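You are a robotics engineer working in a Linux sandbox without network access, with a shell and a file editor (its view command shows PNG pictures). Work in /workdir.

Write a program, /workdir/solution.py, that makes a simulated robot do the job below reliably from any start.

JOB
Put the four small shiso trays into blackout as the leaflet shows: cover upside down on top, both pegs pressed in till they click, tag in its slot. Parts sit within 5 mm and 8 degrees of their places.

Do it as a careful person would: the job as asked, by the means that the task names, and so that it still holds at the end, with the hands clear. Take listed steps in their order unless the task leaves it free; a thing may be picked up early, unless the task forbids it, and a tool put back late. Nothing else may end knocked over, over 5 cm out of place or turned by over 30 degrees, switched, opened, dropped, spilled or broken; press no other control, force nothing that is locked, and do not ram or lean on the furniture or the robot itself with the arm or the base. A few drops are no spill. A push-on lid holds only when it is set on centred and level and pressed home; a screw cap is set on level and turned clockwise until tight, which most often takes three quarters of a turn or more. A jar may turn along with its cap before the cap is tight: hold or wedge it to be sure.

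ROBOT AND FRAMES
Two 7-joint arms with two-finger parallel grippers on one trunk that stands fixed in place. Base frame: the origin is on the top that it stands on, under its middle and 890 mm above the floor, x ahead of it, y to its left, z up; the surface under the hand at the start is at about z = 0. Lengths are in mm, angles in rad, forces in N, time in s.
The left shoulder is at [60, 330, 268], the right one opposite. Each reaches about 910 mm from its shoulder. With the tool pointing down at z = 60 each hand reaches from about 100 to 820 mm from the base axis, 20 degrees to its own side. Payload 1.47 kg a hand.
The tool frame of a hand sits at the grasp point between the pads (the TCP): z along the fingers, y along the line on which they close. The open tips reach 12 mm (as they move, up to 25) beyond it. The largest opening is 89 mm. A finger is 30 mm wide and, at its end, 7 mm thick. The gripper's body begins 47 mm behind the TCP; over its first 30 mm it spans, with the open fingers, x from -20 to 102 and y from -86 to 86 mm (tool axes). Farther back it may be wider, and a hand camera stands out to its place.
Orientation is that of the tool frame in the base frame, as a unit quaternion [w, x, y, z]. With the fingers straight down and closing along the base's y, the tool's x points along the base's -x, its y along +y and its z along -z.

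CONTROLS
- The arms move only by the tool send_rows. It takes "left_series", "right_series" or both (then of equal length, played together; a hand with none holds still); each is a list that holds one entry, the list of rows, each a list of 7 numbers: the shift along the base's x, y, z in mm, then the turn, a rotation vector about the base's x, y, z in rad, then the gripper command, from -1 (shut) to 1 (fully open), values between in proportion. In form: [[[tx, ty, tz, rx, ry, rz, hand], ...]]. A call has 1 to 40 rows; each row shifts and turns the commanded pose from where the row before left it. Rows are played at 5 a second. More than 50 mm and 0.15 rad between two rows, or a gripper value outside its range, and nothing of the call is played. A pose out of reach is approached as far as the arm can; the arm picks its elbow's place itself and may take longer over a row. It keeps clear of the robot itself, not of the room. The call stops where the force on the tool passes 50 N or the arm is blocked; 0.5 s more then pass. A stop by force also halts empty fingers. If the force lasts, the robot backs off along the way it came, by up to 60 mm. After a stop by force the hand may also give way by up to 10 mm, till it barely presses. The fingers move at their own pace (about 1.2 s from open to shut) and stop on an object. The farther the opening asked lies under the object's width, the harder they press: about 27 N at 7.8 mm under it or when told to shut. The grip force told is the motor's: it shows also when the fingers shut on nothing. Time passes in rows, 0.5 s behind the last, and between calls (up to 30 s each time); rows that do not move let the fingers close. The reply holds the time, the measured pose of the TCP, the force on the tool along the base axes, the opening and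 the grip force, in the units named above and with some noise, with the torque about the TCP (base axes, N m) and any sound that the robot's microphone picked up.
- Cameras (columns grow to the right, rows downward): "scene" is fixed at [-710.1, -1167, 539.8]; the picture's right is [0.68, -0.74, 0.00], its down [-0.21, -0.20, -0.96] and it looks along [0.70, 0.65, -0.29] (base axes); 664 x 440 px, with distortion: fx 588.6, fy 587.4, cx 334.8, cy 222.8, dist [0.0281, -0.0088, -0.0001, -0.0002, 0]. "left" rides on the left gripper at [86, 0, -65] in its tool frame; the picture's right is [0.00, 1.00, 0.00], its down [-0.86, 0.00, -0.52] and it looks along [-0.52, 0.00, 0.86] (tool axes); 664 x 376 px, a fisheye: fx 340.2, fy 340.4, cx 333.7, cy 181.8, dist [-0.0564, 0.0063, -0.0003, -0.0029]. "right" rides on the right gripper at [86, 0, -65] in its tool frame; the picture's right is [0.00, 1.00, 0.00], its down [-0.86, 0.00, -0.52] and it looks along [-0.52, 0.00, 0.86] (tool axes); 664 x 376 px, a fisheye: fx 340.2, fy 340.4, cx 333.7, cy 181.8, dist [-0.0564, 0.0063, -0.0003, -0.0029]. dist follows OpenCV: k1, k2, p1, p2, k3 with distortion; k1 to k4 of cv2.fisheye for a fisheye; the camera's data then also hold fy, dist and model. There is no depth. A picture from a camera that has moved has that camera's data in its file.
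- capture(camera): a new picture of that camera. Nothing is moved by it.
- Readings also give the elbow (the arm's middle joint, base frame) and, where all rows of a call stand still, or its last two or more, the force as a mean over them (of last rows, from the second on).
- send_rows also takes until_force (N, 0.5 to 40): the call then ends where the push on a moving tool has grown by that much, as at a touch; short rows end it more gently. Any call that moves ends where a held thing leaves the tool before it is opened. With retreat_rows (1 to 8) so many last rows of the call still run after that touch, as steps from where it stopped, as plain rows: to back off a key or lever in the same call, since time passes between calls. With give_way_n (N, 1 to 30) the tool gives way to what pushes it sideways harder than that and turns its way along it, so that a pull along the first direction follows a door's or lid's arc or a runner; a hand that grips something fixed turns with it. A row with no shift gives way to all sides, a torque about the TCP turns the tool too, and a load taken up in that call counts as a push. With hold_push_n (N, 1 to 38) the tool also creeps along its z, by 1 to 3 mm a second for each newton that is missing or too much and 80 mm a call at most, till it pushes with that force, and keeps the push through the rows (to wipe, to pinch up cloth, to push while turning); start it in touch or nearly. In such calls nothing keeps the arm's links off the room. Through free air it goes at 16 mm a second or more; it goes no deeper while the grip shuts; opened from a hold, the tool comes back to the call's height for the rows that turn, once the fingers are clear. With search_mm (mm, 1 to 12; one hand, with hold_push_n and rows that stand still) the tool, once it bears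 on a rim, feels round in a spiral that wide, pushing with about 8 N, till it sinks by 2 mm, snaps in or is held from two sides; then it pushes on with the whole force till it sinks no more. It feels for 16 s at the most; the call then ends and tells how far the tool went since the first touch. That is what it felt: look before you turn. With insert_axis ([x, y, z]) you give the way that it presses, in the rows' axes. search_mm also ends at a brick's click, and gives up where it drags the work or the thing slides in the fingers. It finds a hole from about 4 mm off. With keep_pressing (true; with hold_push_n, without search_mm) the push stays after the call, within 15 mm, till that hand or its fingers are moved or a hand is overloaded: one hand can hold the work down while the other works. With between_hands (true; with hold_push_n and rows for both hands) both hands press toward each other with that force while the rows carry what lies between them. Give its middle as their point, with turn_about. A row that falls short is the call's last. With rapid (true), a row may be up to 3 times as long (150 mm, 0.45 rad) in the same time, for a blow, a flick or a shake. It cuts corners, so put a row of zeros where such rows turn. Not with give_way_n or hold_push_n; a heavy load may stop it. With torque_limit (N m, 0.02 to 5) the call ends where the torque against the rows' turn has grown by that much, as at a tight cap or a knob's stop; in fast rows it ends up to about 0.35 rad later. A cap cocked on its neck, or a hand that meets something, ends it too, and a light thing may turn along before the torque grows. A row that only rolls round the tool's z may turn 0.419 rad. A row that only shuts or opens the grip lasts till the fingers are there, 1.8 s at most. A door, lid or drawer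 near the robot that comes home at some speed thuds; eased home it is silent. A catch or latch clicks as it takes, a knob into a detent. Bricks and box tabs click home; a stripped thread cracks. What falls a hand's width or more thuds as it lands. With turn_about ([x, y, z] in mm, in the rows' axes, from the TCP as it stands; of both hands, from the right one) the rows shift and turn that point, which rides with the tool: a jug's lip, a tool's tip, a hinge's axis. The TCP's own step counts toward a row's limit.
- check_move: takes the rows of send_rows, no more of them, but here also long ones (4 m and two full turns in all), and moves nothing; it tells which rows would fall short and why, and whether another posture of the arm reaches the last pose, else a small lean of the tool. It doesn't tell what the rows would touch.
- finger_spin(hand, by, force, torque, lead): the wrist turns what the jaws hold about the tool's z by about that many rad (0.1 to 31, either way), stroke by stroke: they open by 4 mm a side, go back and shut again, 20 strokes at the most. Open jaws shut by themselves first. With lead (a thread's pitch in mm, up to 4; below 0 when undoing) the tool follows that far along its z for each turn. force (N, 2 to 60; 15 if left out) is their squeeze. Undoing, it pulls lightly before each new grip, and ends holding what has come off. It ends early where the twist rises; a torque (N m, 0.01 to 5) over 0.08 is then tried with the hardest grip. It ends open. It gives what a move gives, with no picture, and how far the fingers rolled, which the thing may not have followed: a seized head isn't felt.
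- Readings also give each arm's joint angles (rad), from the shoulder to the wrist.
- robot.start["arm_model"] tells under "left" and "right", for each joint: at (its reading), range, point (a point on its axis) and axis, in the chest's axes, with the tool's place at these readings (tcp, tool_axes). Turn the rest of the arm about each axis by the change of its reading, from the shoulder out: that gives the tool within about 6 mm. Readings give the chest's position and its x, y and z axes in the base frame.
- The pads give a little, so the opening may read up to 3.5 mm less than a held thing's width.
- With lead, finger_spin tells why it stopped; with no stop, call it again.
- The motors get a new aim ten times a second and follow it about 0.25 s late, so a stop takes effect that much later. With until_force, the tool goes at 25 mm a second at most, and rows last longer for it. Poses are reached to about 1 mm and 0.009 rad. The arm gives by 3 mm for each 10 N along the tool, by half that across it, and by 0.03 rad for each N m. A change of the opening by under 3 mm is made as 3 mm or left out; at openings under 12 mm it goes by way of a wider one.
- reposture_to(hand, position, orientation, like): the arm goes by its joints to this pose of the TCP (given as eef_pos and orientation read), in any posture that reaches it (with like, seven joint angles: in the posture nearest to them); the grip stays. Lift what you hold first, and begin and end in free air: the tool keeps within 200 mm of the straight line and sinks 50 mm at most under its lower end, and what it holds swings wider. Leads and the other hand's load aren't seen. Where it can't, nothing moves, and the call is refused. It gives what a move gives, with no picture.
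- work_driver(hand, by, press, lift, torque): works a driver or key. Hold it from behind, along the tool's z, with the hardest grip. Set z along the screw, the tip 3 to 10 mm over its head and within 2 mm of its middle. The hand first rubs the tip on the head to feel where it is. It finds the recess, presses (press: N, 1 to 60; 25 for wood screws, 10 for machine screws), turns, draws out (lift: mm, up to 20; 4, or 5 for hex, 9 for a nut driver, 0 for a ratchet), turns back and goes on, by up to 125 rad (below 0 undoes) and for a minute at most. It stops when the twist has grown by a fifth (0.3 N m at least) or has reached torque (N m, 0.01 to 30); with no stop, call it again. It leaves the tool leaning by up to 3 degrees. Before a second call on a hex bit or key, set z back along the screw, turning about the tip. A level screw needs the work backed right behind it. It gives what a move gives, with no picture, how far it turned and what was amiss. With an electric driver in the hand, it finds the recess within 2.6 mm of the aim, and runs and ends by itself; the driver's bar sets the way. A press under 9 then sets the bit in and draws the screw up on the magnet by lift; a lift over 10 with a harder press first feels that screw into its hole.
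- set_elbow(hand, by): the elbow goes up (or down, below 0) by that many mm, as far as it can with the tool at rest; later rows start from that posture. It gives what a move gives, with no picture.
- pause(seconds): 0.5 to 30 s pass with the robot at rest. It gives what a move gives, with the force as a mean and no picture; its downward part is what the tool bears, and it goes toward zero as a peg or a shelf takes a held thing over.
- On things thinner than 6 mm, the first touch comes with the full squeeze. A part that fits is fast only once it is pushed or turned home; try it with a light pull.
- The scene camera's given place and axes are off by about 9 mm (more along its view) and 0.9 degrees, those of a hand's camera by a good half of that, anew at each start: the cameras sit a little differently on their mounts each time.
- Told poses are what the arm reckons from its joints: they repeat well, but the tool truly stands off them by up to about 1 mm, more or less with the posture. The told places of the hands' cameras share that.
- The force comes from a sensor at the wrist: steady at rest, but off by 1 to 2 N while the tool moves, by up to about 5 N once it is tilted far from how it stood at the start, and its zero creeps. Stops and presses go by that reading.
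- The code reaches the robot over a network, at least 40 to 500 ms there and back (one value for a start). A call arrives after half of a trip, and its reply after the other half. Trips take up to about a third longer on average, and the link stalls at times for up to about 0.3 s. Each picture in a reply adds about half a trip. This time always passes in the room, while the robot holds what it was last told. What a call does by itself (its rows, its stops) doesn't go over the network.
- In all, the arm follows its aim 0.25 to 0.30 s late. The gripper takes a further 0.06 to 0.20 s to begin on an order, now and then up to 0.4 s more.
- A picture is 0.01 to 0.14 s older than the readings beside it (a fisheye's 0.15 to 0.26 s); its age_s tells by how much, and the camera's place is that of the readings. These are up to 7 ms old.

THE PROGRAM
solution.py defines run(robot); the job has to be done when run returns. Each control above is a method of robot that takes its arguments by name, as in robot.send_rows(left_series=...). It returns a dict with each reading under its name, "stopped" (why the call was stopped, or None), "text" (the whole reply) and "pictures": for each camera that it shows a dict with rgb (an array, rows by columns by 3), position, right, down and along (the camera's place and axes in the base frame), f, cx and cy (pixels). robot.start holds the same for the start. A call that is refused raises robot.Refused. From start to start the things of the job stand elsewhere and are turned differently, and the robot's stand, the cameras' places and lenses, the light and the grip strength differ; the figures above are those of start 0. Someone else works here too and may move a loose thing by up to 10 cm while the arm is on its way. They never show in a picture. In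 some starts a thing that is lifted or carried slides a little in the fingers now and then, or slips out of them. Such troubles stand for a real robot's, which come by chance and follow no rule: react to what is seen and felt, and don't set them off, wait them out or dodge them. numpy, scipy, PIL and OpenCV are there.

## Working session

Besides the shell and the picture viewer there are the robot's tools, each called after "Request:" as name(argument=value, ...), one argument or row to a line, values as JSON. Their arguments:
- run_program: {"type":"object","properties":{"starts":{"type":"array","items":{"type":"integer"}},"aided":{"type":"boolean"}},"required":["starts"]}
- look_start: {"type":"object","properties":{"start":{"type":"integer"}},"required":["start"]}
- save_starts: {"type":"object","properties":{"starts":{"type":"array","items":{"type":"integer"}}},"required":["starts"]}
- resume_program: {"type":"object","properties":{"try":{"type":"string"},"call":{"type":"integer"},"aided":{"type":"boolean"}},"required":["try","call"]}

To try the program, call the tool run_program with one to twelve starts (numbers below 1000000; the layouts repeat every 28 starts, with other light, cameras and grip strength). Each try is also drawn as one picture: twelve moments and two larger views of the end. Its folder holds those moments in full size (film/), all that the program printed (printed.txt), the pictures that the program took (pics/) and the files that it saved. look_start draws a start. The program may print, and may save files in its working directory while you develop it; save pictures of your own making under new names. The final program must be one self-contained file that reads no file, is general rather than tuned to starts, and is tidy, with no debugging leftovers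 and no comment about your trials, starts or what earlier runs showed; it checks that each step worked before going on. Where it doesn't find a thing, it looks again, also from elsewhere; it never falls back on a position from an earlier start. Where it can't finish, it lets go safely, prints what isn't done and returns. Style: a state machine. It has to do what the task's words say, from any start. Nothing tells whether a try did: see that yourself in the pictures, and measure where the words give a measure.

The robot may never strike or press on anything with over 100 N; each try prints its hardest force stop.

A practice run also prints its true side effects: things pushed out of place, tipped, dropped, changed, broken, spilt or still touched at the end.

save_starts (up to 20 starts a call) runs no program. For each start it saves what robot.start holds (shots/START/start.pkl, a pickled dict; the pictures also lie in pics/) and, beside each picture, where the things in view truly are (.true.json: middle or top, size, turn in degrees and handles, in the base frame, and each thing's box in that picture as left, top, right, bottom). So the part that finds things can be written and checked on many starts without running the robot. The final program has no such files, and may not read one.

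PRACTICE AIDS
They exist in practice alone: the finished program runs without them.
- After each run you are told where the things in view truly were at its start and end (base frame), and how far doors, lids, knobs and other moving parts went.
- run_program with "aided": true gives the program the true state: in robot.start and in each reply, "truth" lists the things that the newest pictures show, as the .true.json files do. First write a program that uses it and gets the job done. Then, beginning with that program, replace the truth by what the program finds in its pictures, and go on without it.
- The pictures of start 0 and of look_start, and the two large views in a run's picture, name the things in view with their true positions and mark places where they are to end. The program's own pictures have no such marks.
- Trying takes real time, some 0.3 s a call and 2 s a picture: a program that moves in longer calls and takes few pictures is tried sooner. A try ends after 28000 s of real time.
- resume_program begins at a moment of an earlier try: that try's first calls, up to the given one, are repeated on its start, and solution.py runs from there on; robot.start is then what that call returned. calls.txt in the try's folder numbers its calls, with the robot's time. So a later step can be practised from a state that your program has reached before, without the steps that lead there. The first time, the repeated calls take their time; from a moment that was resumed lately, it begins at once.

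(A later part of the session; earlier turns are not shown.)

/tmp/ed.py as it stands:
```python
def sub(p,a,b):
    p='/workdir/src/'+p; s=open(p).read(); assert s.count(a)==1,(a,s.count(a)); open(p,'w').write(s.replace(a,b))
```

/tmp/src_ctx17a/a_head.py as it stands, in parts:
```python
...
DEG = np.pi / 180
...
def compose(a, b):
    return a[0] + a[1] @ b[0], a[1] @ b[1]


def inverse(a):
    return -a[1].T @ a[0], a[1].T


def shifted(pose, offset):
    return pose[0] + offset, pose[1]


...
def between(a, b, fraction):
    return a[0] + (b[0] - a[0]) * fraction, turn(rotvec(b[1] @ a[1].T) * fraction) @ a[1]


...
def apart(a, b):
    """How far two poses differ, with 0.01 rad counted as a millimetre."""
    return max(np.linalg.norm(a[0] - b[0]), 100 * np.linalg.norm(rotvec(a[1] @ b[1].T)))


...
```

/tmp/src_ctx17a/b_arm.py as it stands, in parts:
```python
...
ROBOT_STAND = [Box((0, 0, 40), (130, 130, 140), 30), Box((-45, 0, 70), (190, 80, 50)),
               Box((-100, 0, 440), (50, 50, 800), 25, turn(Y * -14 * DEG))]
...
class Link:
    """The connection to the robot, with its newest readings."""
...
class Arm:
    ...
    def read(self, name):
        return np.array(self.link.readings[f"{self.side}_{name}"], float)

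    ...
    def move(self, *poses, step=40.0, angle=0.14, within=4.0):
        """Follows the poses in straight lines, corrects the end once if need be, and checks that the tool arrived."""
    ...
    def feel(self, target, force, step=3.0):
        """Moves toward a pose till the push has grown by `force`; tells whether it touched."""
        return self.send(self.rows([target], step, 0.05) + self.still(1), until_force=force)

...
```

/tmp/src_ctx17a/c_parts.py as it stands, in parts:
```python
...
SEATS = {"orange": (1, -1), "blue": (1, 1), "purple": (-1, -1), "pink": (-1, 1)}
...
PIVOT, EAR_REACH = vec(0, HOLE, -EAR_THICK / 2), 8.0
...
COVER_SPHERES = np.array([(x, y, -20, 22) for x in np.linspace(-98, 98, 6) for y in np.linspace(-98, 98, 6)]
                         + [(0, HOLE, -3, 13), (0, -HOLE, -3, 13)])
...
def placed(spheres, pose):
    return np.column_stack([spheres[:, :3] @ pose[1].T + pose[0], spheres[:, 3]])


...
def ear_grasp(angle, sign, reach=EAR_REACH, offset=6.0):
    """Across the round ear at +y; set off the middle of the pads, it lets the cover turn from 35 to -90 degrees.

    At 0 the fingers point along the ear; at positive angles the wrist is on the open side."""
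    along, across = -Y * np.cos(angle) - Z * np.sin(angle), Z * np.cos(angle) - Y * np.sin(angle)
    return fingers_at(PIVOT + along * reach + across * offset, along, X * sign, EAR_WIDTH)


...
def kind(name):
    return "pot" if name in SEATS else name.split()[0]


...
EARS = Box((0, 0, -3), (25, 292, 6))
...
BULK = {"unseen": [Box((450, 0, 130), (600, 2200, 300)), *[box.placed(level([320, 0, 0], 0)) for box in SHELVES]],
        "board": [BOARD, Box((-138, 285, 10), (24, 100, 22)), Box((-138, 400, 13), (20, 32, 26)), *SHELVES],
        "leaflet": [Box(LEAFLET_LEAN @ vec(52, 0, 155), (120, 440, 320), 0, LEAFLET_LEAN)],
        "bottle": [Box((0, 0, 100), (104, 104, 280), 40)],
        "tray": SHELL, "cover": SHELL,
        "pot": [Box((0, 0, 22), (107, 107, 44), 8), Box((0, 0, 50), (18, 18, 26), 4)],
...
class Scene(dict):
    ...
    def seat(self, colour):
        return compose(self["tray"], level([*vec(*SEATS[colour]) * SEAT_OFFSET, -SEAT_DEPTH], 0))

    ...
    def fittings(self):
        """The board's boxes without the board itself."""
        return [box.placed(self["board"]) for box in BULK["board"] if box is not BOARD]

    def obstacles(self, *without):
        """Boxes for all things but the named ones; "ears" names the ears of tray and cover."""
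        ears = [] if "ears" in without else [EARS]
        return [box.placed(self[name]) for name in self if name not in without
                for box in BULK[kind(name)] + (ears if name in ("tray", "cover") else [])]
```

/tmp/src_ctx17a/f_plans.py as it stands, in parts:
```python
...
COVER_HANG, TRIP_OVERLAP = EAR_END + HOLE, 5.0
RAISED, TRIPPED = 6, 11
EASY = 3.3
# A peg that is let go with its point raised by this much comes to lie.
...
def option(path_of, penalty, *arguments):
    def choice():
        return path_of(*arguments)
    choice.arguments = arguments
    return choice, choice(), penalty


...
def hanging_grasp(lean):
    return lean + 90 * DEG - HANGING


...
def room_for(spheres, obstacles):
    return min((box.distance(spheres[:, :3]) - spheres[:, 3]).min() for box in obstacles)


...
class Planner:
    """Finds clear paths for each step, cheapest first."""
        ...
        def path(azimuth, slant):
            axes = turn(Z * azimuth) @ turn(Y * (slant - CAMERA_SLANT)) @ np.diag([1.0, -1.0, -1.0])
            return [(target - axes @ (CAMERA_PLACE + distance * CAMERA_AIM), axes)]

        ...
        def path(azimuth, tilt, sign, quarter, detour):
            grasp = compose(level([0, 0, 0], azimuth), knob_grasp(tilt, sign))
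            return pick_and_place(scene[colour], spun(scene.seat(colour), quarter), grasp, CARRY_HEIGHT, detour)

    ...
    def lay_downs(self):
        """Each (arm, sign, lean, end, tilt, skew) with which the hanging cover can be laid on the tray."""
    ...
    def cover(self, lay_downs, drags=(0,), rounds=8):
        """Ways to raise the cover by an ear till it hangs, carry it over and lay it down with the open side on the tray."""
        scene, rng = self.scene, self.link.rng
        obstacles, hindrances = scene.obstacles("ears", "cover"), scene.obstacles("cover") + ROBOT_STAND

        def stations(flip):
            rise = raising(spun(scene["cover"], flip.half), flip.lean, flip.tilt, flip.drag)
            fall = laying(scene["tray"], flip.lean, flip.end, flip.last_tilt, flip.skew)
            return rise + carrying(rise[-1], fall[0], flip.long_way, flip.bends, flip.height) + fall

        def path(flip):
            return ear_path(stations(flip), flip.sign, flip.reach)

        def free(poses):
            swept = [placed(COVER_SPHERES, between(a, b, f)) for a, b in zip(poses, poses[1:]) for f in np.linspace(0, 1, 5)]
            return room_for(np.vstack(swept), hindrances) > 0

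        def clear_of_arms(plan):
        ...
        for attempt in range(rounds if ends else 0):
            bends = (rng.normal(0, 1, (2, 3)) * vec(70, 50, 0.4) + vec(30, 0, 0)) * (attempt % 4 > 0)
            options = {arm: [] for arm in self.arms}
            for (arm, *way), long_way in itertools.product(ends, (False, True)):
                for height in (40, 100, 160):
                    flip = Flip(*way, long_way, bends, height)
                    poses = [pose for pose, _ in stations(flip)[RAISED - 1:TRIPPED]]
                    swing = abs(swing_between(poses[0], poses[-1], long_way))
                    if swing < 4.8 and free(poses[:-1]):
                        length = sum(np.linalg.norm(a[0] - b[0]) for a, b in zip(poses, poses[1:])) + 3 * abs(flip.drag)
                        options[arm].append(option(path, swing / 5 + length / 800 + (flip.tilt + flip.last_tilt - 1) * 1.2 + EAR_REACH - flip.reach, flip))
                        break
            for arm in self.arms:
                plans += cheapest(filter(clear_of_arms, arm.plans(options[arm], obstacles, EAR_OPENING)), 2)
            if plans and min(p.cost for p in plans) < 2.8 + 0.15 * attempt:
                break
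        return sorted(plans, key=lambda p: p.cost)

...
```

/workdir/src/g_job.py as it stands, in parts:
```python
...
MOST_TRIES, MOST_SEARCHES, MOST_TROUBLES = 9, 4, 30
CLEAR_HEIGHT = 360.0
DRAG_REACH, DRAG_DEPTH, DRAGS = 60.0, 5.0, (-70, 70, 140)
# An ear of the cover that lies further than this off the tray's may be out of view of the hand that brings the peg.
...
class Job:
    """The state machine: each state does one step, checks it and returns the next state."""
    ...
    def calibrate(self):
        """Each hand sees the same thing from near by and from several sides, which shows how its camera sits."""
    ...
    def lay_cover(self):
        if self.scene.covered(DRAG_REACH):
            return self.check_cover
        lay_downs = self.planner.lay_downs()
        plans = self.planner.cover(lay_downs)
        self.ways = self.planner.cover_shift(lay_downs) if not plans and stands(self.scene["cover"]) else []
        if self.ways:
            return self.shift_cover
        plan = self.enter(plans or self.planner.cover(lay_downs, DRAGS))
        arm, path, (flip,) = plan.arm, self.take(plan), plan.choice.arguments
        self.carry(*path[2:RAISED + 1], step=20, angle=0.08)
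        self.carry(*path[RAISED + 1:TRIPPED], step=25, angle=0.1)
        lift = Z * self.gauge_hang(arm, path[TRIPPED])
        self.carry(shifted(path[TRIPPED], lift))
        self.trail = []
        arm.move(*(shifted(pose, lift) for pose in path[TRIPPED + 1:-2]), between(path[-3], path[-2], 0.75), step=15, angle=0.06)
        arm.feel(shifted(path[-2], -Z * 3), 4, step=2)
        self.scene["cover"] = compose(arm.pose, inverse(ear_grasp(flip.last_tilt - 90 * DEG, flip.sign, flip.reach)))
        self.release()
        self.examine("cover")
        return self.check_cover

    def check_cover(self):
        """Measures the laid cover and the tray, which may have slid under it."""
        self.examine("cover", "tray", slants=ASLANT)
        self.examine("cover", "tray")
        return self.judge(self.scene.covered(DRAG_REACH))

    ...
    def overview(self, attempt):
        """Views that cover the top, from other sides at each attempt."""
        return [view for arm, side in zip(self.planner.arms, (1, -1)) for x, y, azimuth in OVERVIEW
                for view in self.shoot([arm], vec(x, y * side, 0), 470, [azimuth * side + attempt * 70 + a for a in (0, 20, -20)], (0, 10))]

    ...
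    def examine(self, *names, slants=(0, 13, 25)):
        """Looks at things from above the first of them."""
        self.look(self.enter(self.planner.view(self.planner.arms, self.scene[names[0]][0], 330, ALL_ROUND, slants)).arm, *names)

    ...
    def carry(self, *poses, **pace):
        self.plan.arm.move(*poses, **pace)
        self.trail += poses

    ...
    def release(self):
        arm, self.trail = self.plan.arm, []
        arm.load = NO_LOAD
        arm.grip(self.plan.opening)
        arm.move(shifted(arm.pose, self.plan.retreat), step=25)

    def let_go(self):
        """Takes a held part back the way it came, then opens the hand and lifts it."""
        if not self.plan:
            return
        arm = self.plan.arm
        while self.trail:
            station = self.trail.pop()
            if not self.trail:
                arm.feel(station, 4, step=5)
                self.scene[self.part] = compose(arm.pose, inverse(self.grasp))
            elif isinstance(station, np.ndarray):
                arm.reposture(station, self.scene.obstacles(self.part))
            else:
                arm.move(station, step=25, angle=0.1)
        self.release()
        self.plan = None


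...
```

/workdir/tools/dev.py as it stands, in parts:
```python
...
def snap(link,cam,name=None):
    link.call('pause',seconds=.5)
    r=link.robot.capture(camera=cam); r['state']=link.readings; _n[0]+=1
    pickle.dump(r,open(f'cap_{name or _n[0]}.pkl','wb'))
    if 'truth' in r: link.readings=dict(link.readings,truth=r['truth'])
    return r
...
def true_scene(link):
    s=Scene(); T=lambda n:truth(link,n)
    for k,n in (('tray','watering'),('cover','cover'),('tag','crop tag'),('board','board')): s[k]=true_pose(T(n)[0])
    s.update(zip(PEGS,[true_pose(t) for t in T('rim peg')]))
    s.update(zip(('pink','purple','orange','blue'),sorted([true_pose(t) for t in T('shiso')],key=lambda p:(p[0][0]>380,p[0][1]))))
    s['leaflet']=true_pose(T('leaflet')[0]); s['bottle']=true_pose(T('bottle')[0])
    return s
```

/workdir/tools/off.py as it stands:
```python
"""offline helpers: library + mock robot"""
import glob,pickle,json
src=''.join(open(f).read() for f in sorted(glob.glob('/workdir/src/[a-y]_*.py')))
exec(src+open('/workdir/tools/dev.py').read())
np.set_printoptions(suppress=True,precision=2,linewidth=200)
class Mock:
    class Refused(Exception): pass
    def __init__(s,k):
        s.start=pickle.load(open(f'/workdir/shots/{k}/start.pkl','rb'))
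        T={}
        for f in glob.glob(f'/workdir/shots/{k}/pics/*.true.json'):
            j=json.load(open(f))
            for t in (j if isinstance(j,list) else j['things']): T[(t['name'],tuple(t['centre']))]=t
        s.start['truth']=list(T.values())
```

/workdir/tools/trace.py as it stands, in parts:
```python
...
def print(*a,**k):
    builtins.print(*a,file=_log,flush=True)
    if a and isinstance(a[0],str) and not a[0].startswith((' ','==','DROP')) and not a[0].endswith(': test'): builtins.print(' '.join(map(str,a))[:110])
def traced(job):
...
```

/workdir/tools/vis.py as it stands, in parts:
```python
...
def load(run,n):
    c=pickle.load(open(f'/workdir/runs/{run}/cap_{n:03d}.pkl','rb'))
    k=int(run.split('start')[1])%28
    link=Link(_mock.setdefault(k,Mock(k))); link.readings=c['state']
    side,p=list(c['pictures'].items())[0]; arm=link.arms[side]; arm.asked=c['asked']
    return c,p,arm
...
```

View /tmp/m157.png

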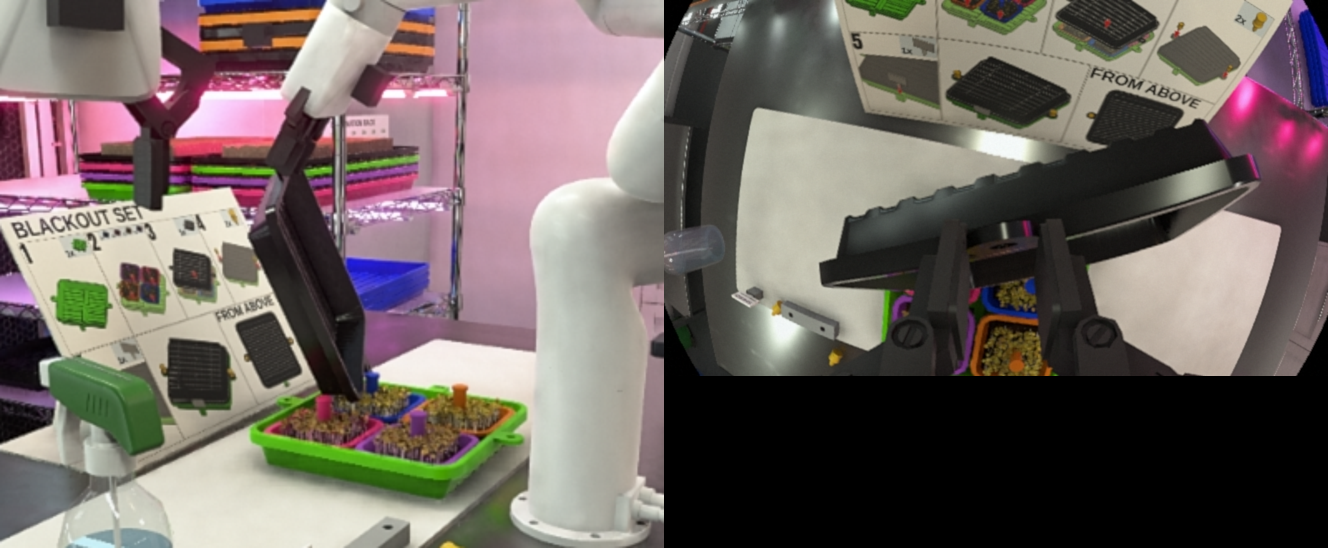

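```bash
cd /workdir; grep -n "COVER_SPHERES\|PIVOT\|EAR_END\|def raised" src/c_parts.py | head; sed -n '/^COVER_SPHERES/,/^[A-Z]*_SPHERES/p' src/c_parts.py | head -20; sed -n '/^def raised/,/^def /p' src/c_parts.py; cat > /tmp/t_carry.py <<'EOF'
import sys
exec(open('/workdir/tools/off.py').read())
def margins(s,p):
    flip,=p.choice.arguments
    held=inverse(ear_grasp(hanging_grasp(flip.lean),flip.sign))
    poses=[compose(t,held) for t in p.path[RAISED:TRIPPED+1]]
    out={}
    for name in ('tray',*SEATS,'leaflet','bottle','board'):
        boxes=[b.placed(s[name]) for b in BULK[kind(name)]+([EARS] if name=='tray' else [])]
        out[name]=[round(min(room_for(placed(COVER_SPHERES,between(a,b,f)),boxes) for f in np.linspace(0,1,21))) for a,b in zip(poses,poses[1:])]
    pots=np.min([out[c] for c in SEATS],0).tolist()
    return flip,poses,dict(tray=out['tray'],pots=pots,leaflet=out['leaflet'])
if __name__=='__main__':
  k=int(sys.argv[1])
  for seed in range(int(sys.argv[2]),int(sys.argv[3])):
    link=Link(Mock(k)); link.rng=np.random.default_rng(seed)
    s=true_scene(link)
    for c in SEATS: s[c]=s.seat(c)
    pl=Planner(link,s); t=time.time()
    plans=pl.cover(pl.lay_downs())
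    for p in plans[:2]:
        flip,poses,m=margins(s,p)
        print(k,seed,p.arm.side,'cost %.1f'%p.cost,'h',flip.height,'lean %.0f skew %.0f end %d'%(flip.lean/DEG,flip.skew/DEG,flip.end),[q[0][:2].round().astype(int).tolist() for q in poses[1:5]],m,'%.0fs'%(time.time()-t),flush=True)
EOF
for a in "17 0 5" "17 5 10"; do OMP_NUM_THREADS=1 OPENBLAS_NUM_THREADS=1 python3 /tmp/t_carry.py $a & done; wait
```

```text
9:TRAY_DEPTH, EAR_END, EAR_WIDTH, EAR_THICK, HOLE, SLOT = 40.0, 147.0, 25.5, 6.0, 134.0, 131.0
14:PIVOT, EAR_REACH = vec(0, HOLE, -EAR_THICK / 2), 8.0
21:COVER_SPHERES = np.array([(x, y, -20, 22) for x in np.linspace(-98, 98, 6) for y in np.linspace(-98, 98, 6)]
47:    return fingers_at(PIVOT + along * reach + across * offset, along, X * sign, EAR_WIDTH)
118:def raised(pivot, facing, angle, roll=0.0):
123:    return pivot - axes @ PIVOT, axes
COVER_SPHERES = np.array([(x, y, -20, 22) for x in np.linspace(-98, 98, 6) for y in np.linspace(-98, 98, 6)]
                         + [(0, HOLE, -3, 13), (0, -HOLE, -3, 13)])
POT_SPHERES = np.array([(x, y, 20, 20) for x in (-35, 0, 35) for y in (-35, 0, 35)], float)
def raised(pivot, facing, angle, roll=0.0):
    """The cover held at `pivot`, turned by `angle` from open side up; half way its open side looks toward `facing`."""
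    ear = -facing * np.cos(angle) + Z * np.sin(angle)
    normal = facing * np.sin(angle) + Z * np.cos(angle)
    axes = np.column_stack([np.cross(ear, normal), ear, normal]) @ turn(Y * roll)
    return pivot - axes @ PIVOT, axes


def stands(pose):
17 0 right cost 2.5 h 100 lean 30 skew 10 end -1 [[228, -66], [298, 47], [367, 160], [437, 274]] {'tray': [104, 82, 53, 53, 13], 'pots': [114, 75, 44, 43, 49], 'leaflet': [219, 194, 126, 55, 27]} 4s
17 5 right cost 2.6 h 100 lean 30 skew 10 end -1 [[228, -66], [380, 130], [392, 142], [437, 274]] {'tray': [104, 57, 53, 53, 13], 'pots': [114, 55, 48, 48, 49], 'leaflet': [219, 121, 67, 55, 27]} 4s
17 0 right cost 2.6 h 100 lean 30 skew 10 end -1 [[228, -66], [298, 47], [367, 160], [437, 274]] {'tray': [104, 82, 53, 53, 13], 'pots': [114, 75, 44, 43, 49], 'leaflet': [219, 194, 126, 55, 27]} 4s
17 5 right cost 2.6 h 100 lean 30 skew 10 end -1 [[228, -66], [380, 130], [392, 142], [437, 274]] {'tray': [104, 57, 53, 53, 13], 'pots': [114, 55, 48, 48, 49], 'leaflet': [219, 121, 67, 55, 27]} 4s
17 6 right cost 2.5 h 100 lean 30 skew 10 end -1 [[228, -66], [298, 47], [367, 160], [437, 274]] {'tray': [104, 82, 53, 53, 13], 'pots': [114, 75, 44, 43, 49], 'leaflet': [219, 194, 126, 55, 27]} 4s
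17 1 right cost 2.4 h 40 lean 30 skew 10 end -1 [[228, -66], [445, 46], [407, 67], [437, 274]] {'tray': [104, 35, 22, 9, 12], 'pots': [114, 44, 16, 16, 48], 'leaflet': [219, 37, 37, 26, 26]} 4s
17 1 right cost 3.6 h 40 lean 30 skew 10 end -1 [[228, -66], [445, 46], [407, 67], [437, 274]] {'tray': [104, 35, 22, 9, 12], 'pots': [114, 44, 16, 16, 48], 'leaflet': [219, 37, 37, 26, 26]} 4s
17 7 right cost 2.6 h 100 lean 30 skew 10 end -1 [[228, -66], [298, 47], [367, 160], [437, 274]] {'tray': [104, 82, 53, 53, 13], 'pots': [114, 75, 44, 43, 49], 'leaflet': [219, 194, 126, 55, 27]} 4s
17 7 right cost 2.7 h 100 lean 30 skew 10 end -1 [[228, -66], [298, 47], [367, 160], [437, 274]] {'tray': [104, 82, 53, 53, 13], 'pots': [114, 75, 44, 43, 49], 'leaflet': [219, 194, 126, 55, 27]} 5s
17 2 right cost 2.6 h 100 lean 30 skew 10 end -1 [[228, -66], [298, 47], [367, 160], [437, 274]] {'tray': [104, 82, 53, 53, 13], 'pots': [114, 75, 44, 43, 49], 'leaflet': [219, 194, 126, 55, 27]} 4s
17 8 right cost 2.6 h 100 lean 30 skew 10 end -1 [[228, -66], [298, 47], [367, 160], [437, 274]] {'tray': [104, 82, 53, 53, 13], 'pots': [114, 75, 44, 43, 49], 'leaflet': [219, 194, 126, 55, 27]} 4s
17 3 right cost 2.5 h 100 lean 30 skew 10 end -1 [[228, -66], [298, 47], [367, 160], [437, 274]] {'tray': [104, 82, 53, 53, 13], 'pots': [114, 75, 44, 43, 49], 'leaflet': [219, 194, 126, 55, 27]} 4s
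17 3 right cost 2.8 h 100 lean 30 skew 10 end -1 [[228, -66], [298, 47], [367, 160], [437, 274]] {'tray': [104, 82, 53, 53, 13], 'pots': [114, 75, 44, 43, 49], 'leaflet': [219, 194, 126, 55, 27]} 4s
17 4 right cost 2.5 h 100 lean 30 skew 10 end -1 [[228, -66], [298, 47], [367, 160], [437, 274]] {'tray': [104, 82, 53, 53, 13], 'pots': [114, 75, 44, 43, 49], 'leaflet': [219, 194, 126, 55, 27]} 4s
17 9 right cost 2.6 h 100 lean 30 skew 10 end -1 [[228, -66], [298, 47], [367, 160], [437, 274]] {'tray': [104, 82, 53, 53, 13], 'pots': [114, 75, 44, 43, 49], 'leaflet': [219, 194, 126, 55, 27]} 4s
17 4 right cost 3.5 h 100 lean 30 skew 10 end -1 [[228, -66], [298, 47], [367, 160], [437, 274]] {'tray': [104, 82, 53, 53, 13], 'pots': [114, 75, 44, 43, 49], 'leaflet': [219, 194, 126, 55, 27]} 4s
17 9 right cost 2.7 h 100 lean 30 skew 10 end -1 [[228, -66], [298, 47], [367, 160], [437, 274]] {'tray': [104, 82, 53, 53, 13], 'pots': [114, 75, 44, 43, 49], 'leaflet': [219, 194, 126, 55, 27]} 4s
```

```bash
cd /workdir; cp -r src /tmp/src_ctx17b; cat > /tmp/t_carry2.py <<'EOF'
import sys
exec(open('/workdir/tools/off.py').read())
for k in map(int,sys.argv[1:]):
  out=[]
  for seed in range(2):
    link=Link(Mock(k)); link.rng=np.random.default_rng(seed)
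    s=true_scene(link)
    for c in SEATS: s[c]=s.seat(c)
    pl=Planner(link,s); t=time.process_time()
    plans=pl.cover(pl.lay_downs())
    if not plans: out.append('none %.0fs'%(time.process_time()-t)); break
    p=plans[0]; flip,=p.choice.arguments
    held=inverse(ear_grasp(hanging_grasp(flip.lean),flip.sign))
    poses=[compose(t_,held) for t_ in p.path[RAISED:TRIPPED]]
    sw=np.vstack([placed(COVER_SPHERES,between(a,b,f)) for a,b in zip(poses,poses[1:]) for f in np.linspace(0,1,15)])
    m={n:room_for(sw,[b.placed(s[n]) for b in BULK[kind(n)]]) for n in s if n not in('cover','board')}; m['stand']=room_for(sw,ROBOT_STAND); m['fit']=room_for(sw,s.fittings())
    n=min(m,key=m.get)
    out.append('%s c%.1f h%d sk%.0f %s %.0f %.0fs'%(p.arm.side[0],p.cost,flip.height,flip.skew/DEG,n,m[n],time.process_time()-t))
  print(k,' | '.join(out),flush=True)
EOF
cat > /tmp/par2.sh <<'EOF'
export OMP_NUM_THREADS=1 OPENBLAS_NUM_THREADS=1
python3 $1 $(seq 0 2 27) > /tmp/o1 2>&1 & python3 $1 $(seq 1 2 27) > /tmp/o2 2>&1; wait; cat /tmp/o1 /tmp/o2 | sort -n
EOF
time bash /tmp/par2.sh /tmp/t_carry2.py
```

```text
0 r c1.5 h40 sk0 tray 39 5s | r c1.5 h40 sk0 tray 39 5s
1 r c2.4 h40 sk0 tray 39 4s | r c2.5 h40 sk0 tray 39 4s
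2 r c3.9 h40 sk0 tray 39 17s | r c3.9 h40 sk0 leaflet 16 17s
3 r c2.1 h40 sk0 tray 39 5s | r c2.2 h40 sk0 tray 39 5s
4 r c2.8 h100 sk0 leaflet 29 5s | r c3.0 h100 sk0 leaflet 29 6s
5 r c2.1 h40 sk0 tray 39 5s | r c2.1 h40 sk0 tray 39 5s
6 r c2.1 h40 sk0 tray 11 3s | r c1.9 h100 sk0 pink 41 4s
7 r c2.2 h100 sk0 purple 44 3s | r c2.2 h100 sk0 purple 44 3s
8 none 3s
9 r c1.9 h40 sk0 tray 39 5s | r c1.9 h40 sk0 tray 39 5s
10 r c2.4 h40 sk0 tray 39 4s | r c2.4 h40 sk0 tray 39 4s
11 r c2.8 h40 sk0 tray 39 3s | r c2.8 h40 sk0 tray 39 3s
12 r c4.0 h40 sk0 tray -1 8s | r c4.2 h40 sk0 tray -1 7s
13 none 1s
14 none 2s
15 r c1.9 h40 sk0 tray 39 5s | r c1.9 h40 sk0 tray 39 5s
16 r c1.7 h40 sk0 tray 39 5s | r c2.1 h40 sk0 tray 39 5s
17 r c2.5 h100 sk10 blue 43 4s | r c2.4 h40 sk10 blue 16 4s
18 r c3.3 h40 sk0 tray 23 7s | r c3.6 h100 sk0 purple 49 7s
19 l c3.0 h100 sk0 blue 40 5s | l c3.0 h100 sk0 blue 25 5s
20 r c1.7 h40 sk0 tray 39 5s | r c1.6 h40 sk0 tray 39 5s
21 r c2.1 h40 sk0 tray 39 6s | r c2.2 h40 sk0 tray 39 5s
22 r c2.4 h40 sk0 tray 39 4s | r c2.8 h40 sk0 tray 39 4s
23 r c2.2 h40 sk0 tray 39 6s | r c2.2 h40 sk0 tray 39 6s
24 r c2.6 h40 sk0 tray 39 4s | r c2.6 h40 sk0 tray 39 4s
25 l c2.6 h40 sk0 tray 39 3s | l c2.3 h40 sk0 tray 39 3s
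26 r c4.0 h40 sk0 tray 32 11s | r c3.9 h40 sk0 tray 21 12s
27 r c2.9 h40 sk0 leaflet 0 7s | r c2.7 h40 sk0 tray 39 4s
real	2m48.775s
user	4m47.921s
sys	0m0.322s
```

```bash
cd /workdir; cat > /tmp/e2.py <<'EOF'
exec(open('/tmp/ed.py').read())
sub('f_plans.py','''RAISED, TRIPPED = 6, 11
''','''# The hanging cover may sway by this much.
SWAY = 32.0
# Indices in the cover's path: it hangs free, it is about to trip, it is half way down.
RAISED, TRIPPED, HALF_LAID = 6, 11, 15
''')
sub('f_plans.py','''        obstacles, hindrances = scene.obstacles("ears", "cover"), scene.obstacles("cover") + ROBOT_STAND
''','''        obstacles, hindrances = scene.obstacles("ears", "cover"), scene.obstacles("ears", "cover", "board") + scene.fittings() + ROBOT_STAND
''')
sub('f_plans.py','''        def free(poses):
            swept = [placed(COVER_SPHERES, between(a, b, f)) for a, b in zip(poses, poses[1:]) for f in np.linspace(0, 1, 5)]
            return room_for(np.vstack(swept), hindrances) > 0
''','''        def room_on(poses):
            swept = np.vstack([placed(COVER_SPHERES, between(a, b, f)) for a, b in zip(poses, poses[1:]) for f in np.linspace(0, 1, 7)])
            return room_for(swept, hindrances) if room_for(swept, [EARS.placed(scene["tray"])]) > 0 else 0
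''')
sub('f_plans.py','''                    if swing < 4.8 and free(poses[:-1]):
                        length = sum(np.linalg.norm(a[0] - b[0]) for a, b in zip(poses, poses[1:])) + 3 * abs(flip.drag)
                        options[arm].append(option(path, swing / 5 + length / 800 + (flip.tilt + flip.last_tilt - 1) * 1.2 + EAR_REACH - flip.reach, flip))
                        break
''','''                    room = room_on(poses[:-1]) if swing < 4.8 else 0
                    if room > 0:
                        length = sum(np.linalg.norm(a[0] - b[0]) for a, b in zip(poses, poses[1:])) + 3 * abs(flip.drag)
                        strain = (flip.tilt + flip.last_tilt - 1) * 1.2 + EAR_REACH - flip.reach
                        options[arm].append(option(path, swing / 5 + length / 800 + strain + max(0, SWAY - room) / 15, flip))
                    if room > SWAY:
                        break
''')
sub('g_job.py','''        self.carry(shifted(path[TRIPPED], lift))
        self.trail = []
        arm.move(*(shifted(pose, lift) for pose in path[TRIPPED + 1:-2]), between(path[-3], path[-2], 0.75), step=15, angle=0.06)
''','''        self.carry(shifted(path[TRIPPED], lift))
        for pose in path[TRIPPED + 1:HALF_LAID + 1]:
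            if arm.feel(shifted(pose, lift), SNAG_FORCE, step=15):
                return self.return_cover
            self.trail.append(shifted(pose, lift))
        self.trail = []
        arm.move(*(shifted(pose, lift) for pose in path[HALF_LAID + 1:-2]), between(path[-3], path[-2], 0.75), step=15, angle=0.06)
''')
sub('g_job.py','''    def check_cover(self):
''','''    def return_cover(self):
        """Takes back a cover that has caught on something; the small trays are then to be checked again."""
        print("The cover has caught on something and is put back.")
        self.let_go()
        self.done.discard("pots")
        self.examine("cover")
        return self.choose

    def check_cover(self):
''')
sub('g_job.py','''CLEAR_HEIGHT = 360.0
''','''CLEAR_HEIGHT, SNAG_FORCE = 360.0, 14.0
''')
EOF
python3 /tmp/e2.py; time bash /tmp/par2.sh /tmp/t_carry2.py
```

```text
0 r c1.5 h40 sk0 tray 39 4s | r c1.5 h40 sk0 tray 39 4s
1 r c2.3 h40 sk0 tray 39 3s | r c2.5 h40 sk0 tray 39 3s
2 r c4.0 h40 sk0 tray 39 16s | r c3.9 h40 sk0 tray 39 26s
3 r c2.1 h40 sk0 tray 39 4s | r c2.1 h40 sk0 tray 39 4s
4 r c3.0 h160 sk0 leaflet 57 9s | r c3.1 h160 sk0 leaflet 57 10s
5 r c2.1 h40 sk0 tray 39 3s | r c2.1 h40 sk0 tray 39 4s
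6 r c2.1 h100 sk0 stand 44 4s | r c2.6 h100 sk0 stand 44 4s
7 r c2.2 h100 sk0 purple 44 4s | r c2.2 h100 sk0 purple 44 4s
8 none 3s
9 r c1.9 h40 sk0 tray 39 7s | r c2.0 h40 sk0 tray 39 6s
10 r c2.4 h40 sk0 tray 39 5s | r c2.6 h40 sk0 tray 39 6s
11 r c2.8 h40 sk0 tray 39 4s | r c2.8 h40 sk0 tray 39 4s
12 r c4.3 h40 sk0 leaflet 33 11s | r c4.1 h100 sk0 purple 45 8s
13 none 1s
14 none 2s
15 r c1.9 h40 sk0 tray 39 6s | r c1.9 h40 sk0 tray 39 6s
16 r c2.0 h40 sk0 tray 39 7s | r c1.7 h40 sk0 tray 39 6s
17 r c2.5 h100 sk10 blue 43 5s | r c2.7 h100 sk10 leaflet 55 5s
18 r c3.5 h100 sk0 purple 49 8s | r c3.6 h100 sk0 purple 50 9s
19 l c3.2 h160 sk0 blue 85 9s | l c3.1 h100 sk0 blue 33 9s
20 r c1.6 h40 sk0 tray 39 6s | r c1.8 h40 sk0 tray 39 6s
21 r c2.1 h40 sk0 tray 39 6s | r c2.2 h40 sk0 tray 39 6s
22 r c2.6 h40 sk0 tray 39 5s | r c2.3 h40 sk0 tray 39 5s
23 r c2.2 h40 sk0 tray 39 6s | r c2.2 h40 sk0 tray 39 7s
24 r c2.6 h40 sk0 tray 39 4s | r c2.6 h40 sk0 tray 39 5s
25 l c2.3 h40 sk0 tray 39 3s | l c2.3 h40 sk0 tray 39 3s
26 r c4.3 h100 sk0 purple 57 15s | r c4.1 h100 sk0 purple 57 14s
27 r c2.8 h40 sk0 tray 39 4s | r c2.8 h40 sk0 tray 39 4s
real	3m28.529s
user	5m32.097s
sys	0m0.291s
```

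```bash
cd /workdir; sed -i 's/^SWAY = 32.0/SWAY = 28.0/' src/f_plans.py; python3 - <<'EOF'
exec(open('/workdir/tools/off.py').read())
link=Link(Mock(17)); s=true_scene(link)
for c in SEATS: s[c]=s.seat(c)
print({k:v[0].round() for k,v in s.items()})
pickle.dump(dict(s),open('/tmp/scene17.pkl','wb'))
EOF
cat > /tmp/exp_snag.py <<'EOF'
def run(robot):
    job=traced(Job(robot)); job.scene.clear(); job.scene.update(pickle.load(open('/tmp/scene17.pkl','rb')))
    arm=job.link.arms['right']; arm.asked=0; job.part='cover'
    plans=job.planner.cover(job.planner.lay_downs())
    plan=min(plans,key=lambda p:apart(p.path[TRIPPED],arm.pose)); path=plan.path
    print('apart',apart(path[TRIPPED],arm.pose),path[TRIPPED][0],arm.pose[0],plan.choice.arguments[0].height)
    lift=Z*(arm.pose[0][2]-path[TRIPPED][0][2])
    job.plan=plan; job.grasp=compose(inverse(job.scene['cover']),path[1]); job.trail=list(path[1:TRIPPED])+[shifted(path[TRIPPED],lift)]
    def tell(tag):
        r=snap(job.link,'scene',tag)
        print(tag,[(t['name'][:12],t['centre'],t.get('yaw'),t.get('tilt')) for t in r['truth'] if any(w in t['name'] for w in('cover','leaflet','shiso'))])
        builtins.print([(t['centre'],t.get('yaw'),t.get('tilt')) for t in r['truth'] if any(w in t['name'] for w in('cover','leaflet','shiso'))])
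    for k,pose in enumerate(path[TRIPPED + 1:HALF_LAID + 1]):
        if arm.feel(shifted(pose, lift), SNAG_FORCE, step=15):
            print('caught at',k,arm.force); tell('caught')
            try: job.let_go()
            except Trouble as e: print('trouble',e)
            tell('back'); return
        job.trail.append(shifted(pose, lift))
    tell('not caught')
EOF
tools/mk.sh tools/trace.py /tmp/exp_snag.py
```

```text
{'tray': array([286., 268.,  48.]), 'cover': array([244., -68.,  48.]), 'tag': array([184., 631.,  12.]), 'board': array([312., 228.,   8.]), 'peg 1': array([172., 584.,  17.]), 'peg 2': array([118., 475.,   9.]), 'pink': array([340., 324.,  14.]), 'purple': array([230., 322.,  14.]), 'orange': array([232., 212.,  14.]), 'blue': array([342., 214.,  14.]), 'leaflet': array([500., 258.,   0.]), 'bottle': array([239., 763.,   0.])}
```

Request:
resume_program(
  try="069_start157",
  call=242,
  aided=true,
)

```text
start 157: the program ran to its end; ended at 474 s after 19 calls; force stops 0; side effects: dark dome is still touched; picture: runs/072_start157/film.png
truly, at the start (base frame, mm): square watering tray middle [286.0, 259.0, 28.0], turned 1.0 degrees; small shiso tray middle [282.0, 624.0, 40.0], turned -92.0 degrees; small shiso tray middle [416.0, 480.0, 40.0], turned -1.0 degrees; small shiso tray middle [279.0, 484.0, 40.0], turned 90.0 degrees; small shiso tray middle [440.0, 720.0, 36.0], turned 10.0 degrees; square cover tray middle [244.0, -68.0, 28.0], turned -6.0 degrees; crop tag middle [184.0, 631.0, 37.0], turned -91.0 degrees; rim peg middle [172.0, 584.0, 17.0], turned -125.0 degrees; rim peg middle [118.0, 475.0, 9.0], turned -114.0 degrees; misting bottle trigger middle [269.0, 758.0, 184.0], turned to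 -0.0 degrees (shut 0.0, open 20.0); blackout leaflet middle [597.0, 260.0, 133.0], turned -89.0 degrees; misting bottle middle [239.0, 763.0, 114.0], turned 170.0 degrees; tray work board middle [312.0, 228.0, 17.0], turned -91.0 degrees
truly, at the end (base frame, mm): square watering tray middle [286.0, 259.0, 28.0], turned 1.0 degrees; small shiso tray middle [230.0, 322.0, 46.0], turned -89.0 degrees; small shiso tray middle [231.0, 212.0, 46.0], turned 1.0 degrees; small shiso tray middle [339.0, 324.0, 46.0], turned 91.0 degrees; small shiso tray middle [343.0, 217.0, 46.0], turned 1.0 degrees; square cover tray middle [205.0, -104.0, 101.0], turned 23.0 degrees; crop tag middle [184.0, 631.0, 37.0], turned -91.0 degrees; rim peg middle [172.0, 584.0, 17.0], turned -125.0 degrees; rim peg middle [118.0, 475.0, 9.0], turned -114.0 degrees; misting bottle trigger middle [269.0, 758.0, 184.0], turned to -0.0 degrees (shut 0.0, open 20.0); misting bottle middle [239.0, 763.0, 114.0], turned 170.0 degrees; tray work board middle [312.0, 228.0, 17.0], turned -91.0 degrees
truly, parts that move: misting bottle trigger turns from 0 (shut) to 20 (open) degrees: -0 at the start, -0 to -0 on the way, -0 at the end
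apart 4.531891802193329 [410.61 268.55 334.09] [409.9 267.8 338.5] 100
caught at 2 [ 0.6 -0.4 -1. ]
caught [('small shiso ', [230.0, 322.0, 46.0], -89.0, 0), ('small shiso ', [231.0, 212.0, 46.0], 1.0, 0), ('sm
[([230.0, 322.0, 46.0], -89.0, 0), ([231.0, 212.0, 46.0], 1.0, 0), ([339.0, 324.0, 46.0], 91.0, 0), ([338.0, 216.0, 46.0], 1.0, 0), ([308.0, 214.0, 177.0], 54.0, 69), ([597.0, 260.0, 133.0], -89.0, 0)]
trouble the right hand fell short of its aim
back [('small shiso ', [230.0, 322.0, 46.0], -89.0, 0), ('small shiso ', [231.0, 212.0, 46.0], 1.0, 0), ('smal
[([230.0, 322.0, 46.0], -89.0, 0), ([231.0, 212.0, 46.0], 1.0, 0), ([339.0, 324.0, 46.0], 91.0, 0), ([343.0, 217.0, 46.0], 1.0, 0), ([205.0, -104.0, 101.0], 23.0, 48)]
```

```bash
cd /workdir; cat runs/072_start157/log.txt | cut -c1-260; python3 - <<'EOF'
from PIL import Image
import glob
fs=sorted(glob.glob('/workdir/runs/072_start157/film/*.png'))
print(fs)
m=Image.new('RGB',(4*400,3*300))
for i,f in enumerate(fs):
    im=Image.open(f); W,H=im.size
    m.paste(im.crop((int(W*.3),0,int(W*.9),int(H*.68))).resize((400,300)),((i%4)*400,(i//4)*300))
m.save('/tmp/m157.png')
EOF
```

```text
apart 4.531891802193329 [410.61 268.55 334.09] [409.9 267.8 338.5] 100
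      send_rows right 14.0 440.6 [389.3, 264.2, 338.5] F [0.2, -0.6, -3.0] w 24.8 []
      send_rows right 14.0 444.4 [321.2, 251.3, 322.7] F [0.3, -0.5, -2.5] w 24.8 []
      send_rows right 14.0 446.3 [308.6, 248.2, 325.1] F [0.6, -0.4, -1.0] w 24.8 ['stopped in row 3 (right hand): TOUCH']
caught at 2 [ 0.6 -0.4 -1. ]
caught [('small shiso ', [230.0, 322.0, 46.0], -89.0, 0), ('small shiso ', [231.0, 212.0, 46.0], 1.0, 0), ('small shiso ', [339.0, 324.0, 46.0], 91.0, 0), ('small shiso ', [338.0, 216.0, 46.0], 1.0, 0), ('square cover', [308.0, 214.0, 177.0], 54.0, 69), ('blac
      send_rows right  471.1 [302.6, -74.8, 243.1] F [9.5, -2.8, 12.7] w 24.8 []
trouble the right hand fell short of its aim
back [('small shiso ', [230.0, 322.0, 46.0], -89.0, 0), ('small shiso ', [231.0, 212.0, 46.0], 1.0, 0), ('small shiso ', [339.0, 324.0, 46.0], 91.0, 0), ('small shiso ', [343.0, 217.0, 46.0], 1.0, 0), ('square cover', [205.0, -104.0, 101.0], 23.0, 48)]
['/workdir/runs/072_start157/film/00_425s.png', '/workdir/runs/072_start157/film/01_425s.png', '/workdir/runs/072_start157/film/02_448s.png', '/workdir/runs/072_start157/film/03_448s.png', '/workdir/runs/072_start157/film/04_448s.png', '/workdir/runs/072_start157/film/05_448s.png', '/workdir/runs/072_start157/film/06_473s.png', '/workdir/runs/072_start157/film/07_473s.png', '/workdir/runs/072_start157/film/08_474s.png', '/workdir/runs/072_start157/film/09_474s.png', '/workdir/runs/072_start157/film/10_474s.png', '/workdir/runs/072_start157/film/11_474s.png']
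```

View /tmp/m157.png

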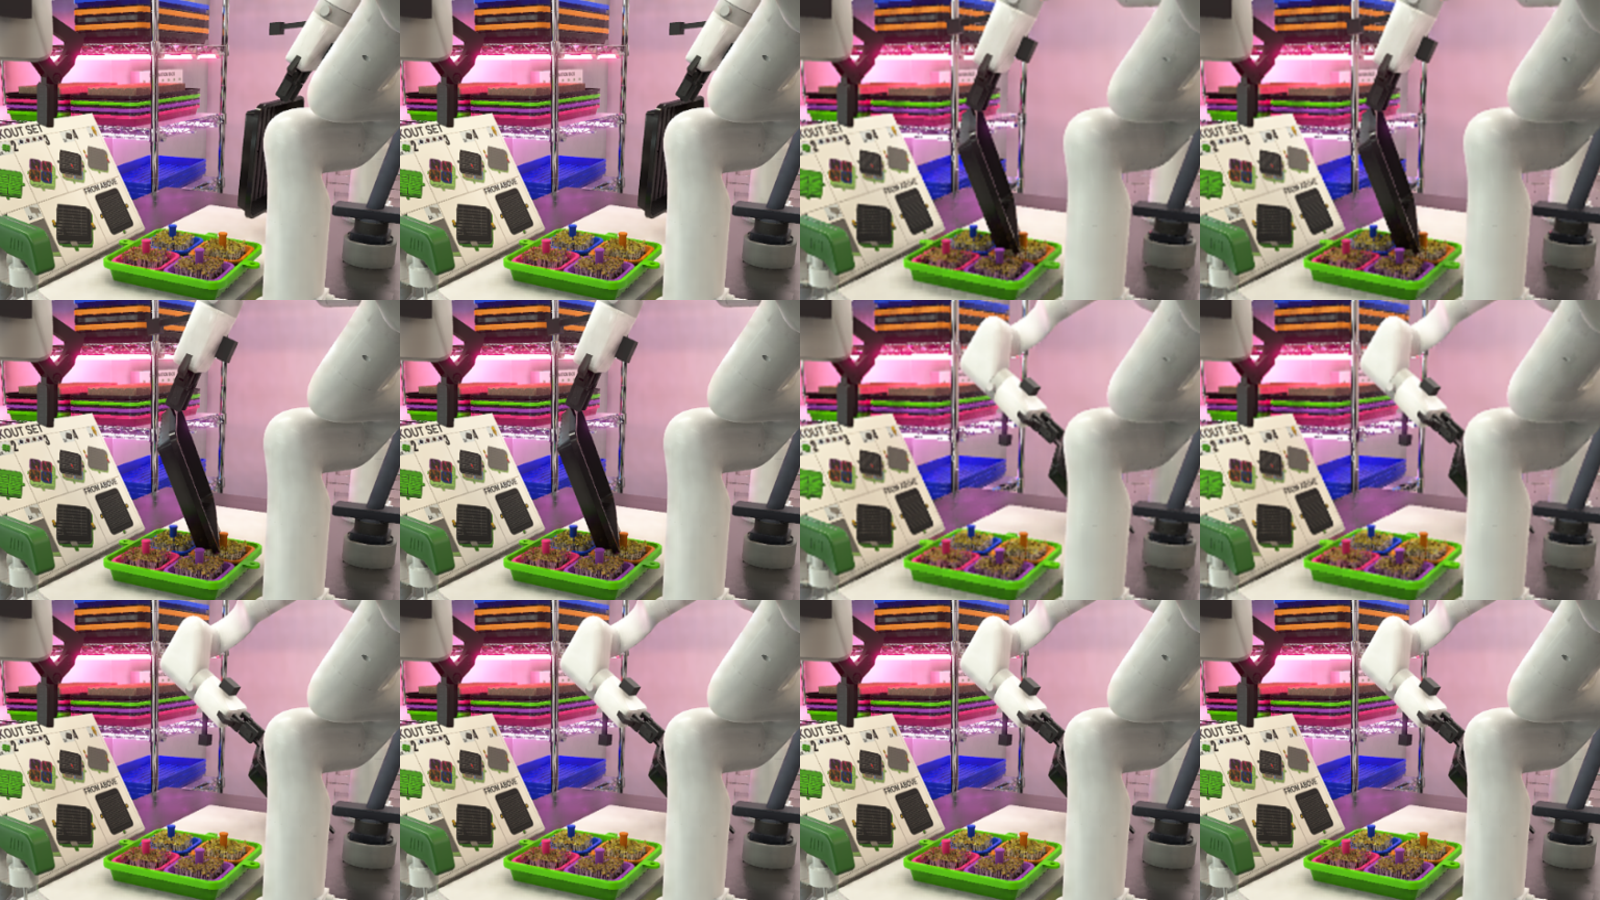

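```bash
cd /workdir; cat > /tmp/e3.py <<'EOF'
exec(open('/tmp/ed.py').read())
sub('g_job.py','''            else:
                arm.move(station, step=25, angle=0.1)
        self.release()
''','''            elif self.part != "cover":
                arm.move(station, step=25, angle=0.1)
            elif arm.feel(station, SNAG_FORCE, step=15):
                break
        self.release()
''')
sub('g_job.py','''        """Takes a held part back the way it came, then opens the hand and lifts it."""''','''        """Takes a held part back the way it came, the cover only till it bears on something; then opens the hand and lifts it."""''')
EOF
python3 /tmp/e3.py; cat > /tmp/exp_snag.py <<'EOF'
def run(robot):
    job=traced(Job(robot)); job.scene.clear(); job.scene.update(pickle.load(open('/tmp/scene17.pkl','rb')))
    arm=job.link.arms['right']; arm.asked=0; job.part='cover'; job.done|={'survey','pots',*SEATS}
    plans=job.planner.cover(job.planner.lay_downs())
    plan=min(plans,key=lambda p:apart(p.path[TRIPPED],arm.pose)); path=plan.path
    lift=Z*(arm.pose[0][2]-path[TRIPPED][0][2])
    job.plan=plan; job.grasp=compose(inverse(job.scene['cover']),path[1]); job.trail=list(path[1:TRIPPED])+[shifted(path[TRIPPED],lift)]
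    ex=job.examine
    def examine(*a,**k):
        job.examine=ex; job.views+=job.overview(0); job.calibrate(); return ex(*a,**k)
    job.examine=examine
    def first():
        for k,pose in enumerate(path[TRIPPED + 1:HALF_LAID + 1]):
            if arm.feel(shifted(pose, lift), SNAG_FORCE, step=15): return job.return_cover
            job.trail.append(shifted(pose, lift))
    job.raise_hands=first; job.run()
EOF
tools/mk.sh tools/trace.py tools/trace_eyes.py /tmp/exp_snag.py
```

```text
(no output)
```

Request:
resume_program(
  try="069_start157",
  call=242,
  aided=true,
)

```text
start 157: the program ran to its end; ended at 460 s after 4 calls; force stops 0; side effects: none; picture: runs/073_start157/film.png
truly, at the start (base frame, mm): square watering tray middle [286.0, 259.0, 28.0], turned 1.0 degrees; small shiso tray middle [282.0, 624.0, 40.0], turned -92.0 degrees; small shiso tray middle [416.0, 480.0, 40.0], turned -1.0 degrees; small shiso tray middle [279.0, 484.0, 40.0], turned 90.0 degrees; small shiso tray middle [440.0, 720.0, 36.0], turned 10.0 degrees; square cover tray middle [244.0, -68.0, 28.0], turned -6.0 degrees; crop tag middle [184.0, 631.0, 37.0], turned -91.0 degrees; rim peg middle [172.0, 584.0, 17.0], turned -125.0 degrees; rim peg middle [118.0, 475.0, 9.0], turned -114.0 degrees; misting bottle trigger middle [269.0, 758.0, 184.0], turned to -0.0 degrees (shut 0.0, open 20.0); blackout leaflet middle [597.0, 260.0, 133.0], turned -89.0 degrees; misting bottle middle [239.0, 763.0, 114.0], turned 170.0 degrees; tray work board middle [312.0, 228.0, 17.0], turned -91.0 degrees
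truly, at the end (base frame, mm): square watering tray middle [286.0, 259.0, 28.0], turned 1.0 degrees; small shiso tray middle [230.0, 321.0, 46.0], turned -89.0 degrees; small shiso tray middle [233.0, 212.0, 46.0], turned 1.0 degrees; small shiso tray middle [340.0, 323.0, 46.0], turned 91.0 degrees; small shiso tray middle [342.0, 213.0, 46.0], turned 1.0 degrees; square cover tray middle [444.0, -29.0, 28.0], turned 10.0 degrees; crop tag middle [184.0, 631.0, 37.0], turned -91.0 degrees; rim peg middle [172.0, 584.0, 17.0], turned -125.0 degrees; rim peg middle [118.0, 475.0, 9.0], turned -114.0 degrees; misting bottle trigger middle [269.0, 758.0, 184.0], turned to -0.0 degrees (shut 0.0, open 20.0); tray work board middle [312.0, 228.0, 17.0], turned -91.0 degrees; misting bottle middle [239.0, 763.0, 114.0], turned 170.0 degrees; blackout leaflet middle [631.0, 267.0, 133.0], turned -80.0 degrees
truly, parts that move: misting bottle trigger turns from 0 (shut) to 20 (open) degrees: -0 at the start, -0 to -0 on the way, -0 at the end
```

```bash
cd /workdir; cat runs/073_start157/log.txt | cut -c1-220; tail -8 runs/073_start157/calls.txt; ls runs/073_start157/film; python3 - <<'EOF'
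from PIL import Image
import glob
fs=sorted(glob.glob('/workdir/runs/073_start157/film/*.png'))
fs=[fs[0],fs[3],fs[-1]]
m=Image.new('RGB',(3*400,300))
for i,f in enumerate(fs):
    im=Image.open(f); W,H=im.size
    m.paste(im.crop((int(W*.2),0,int(W*.8),int(H*.68))).resize((400,300)),((i%4)*400,(i//4)*300))
m.save('/tmp/m157.png')
EOF
```

```text
      send_rows right 14.0 447.9 [389.3, 264.1, 287.1] F [0.1, -0.5, -1.0] w 0.0 []
      send_rows right 14.0 451.7 [321.7, 250.9, 270.6] F [0.1, -0.2, -1.1] w 0.0 []
      send_rows right 14.0 455.7 [255.6, 238.5, 236.1] F [0.3, -0.1, -1.0] w 0.0 []
      send_rows right 14.0 459.8 [203.7, 227.8, 182.7] F [0.3, -0.3, -0.9] w 0.0 []
239 426.0 s send_rows
240 428.5 s send_rows
241 431.7 s send_rows
242 433.1 s send_rows
243 447.9 s send_rows
244 451.7 s send_rows
245 455.7 s send_rows
246 459.8 s send_rows
00_425s.png
01_425s.png
02_425s.png
03_448s.png
04_448s.png
05_448s.png
06_448s.png
07_448s.png
08_448s.png
09_460s.png
10_460s.png
11_460s.png
```

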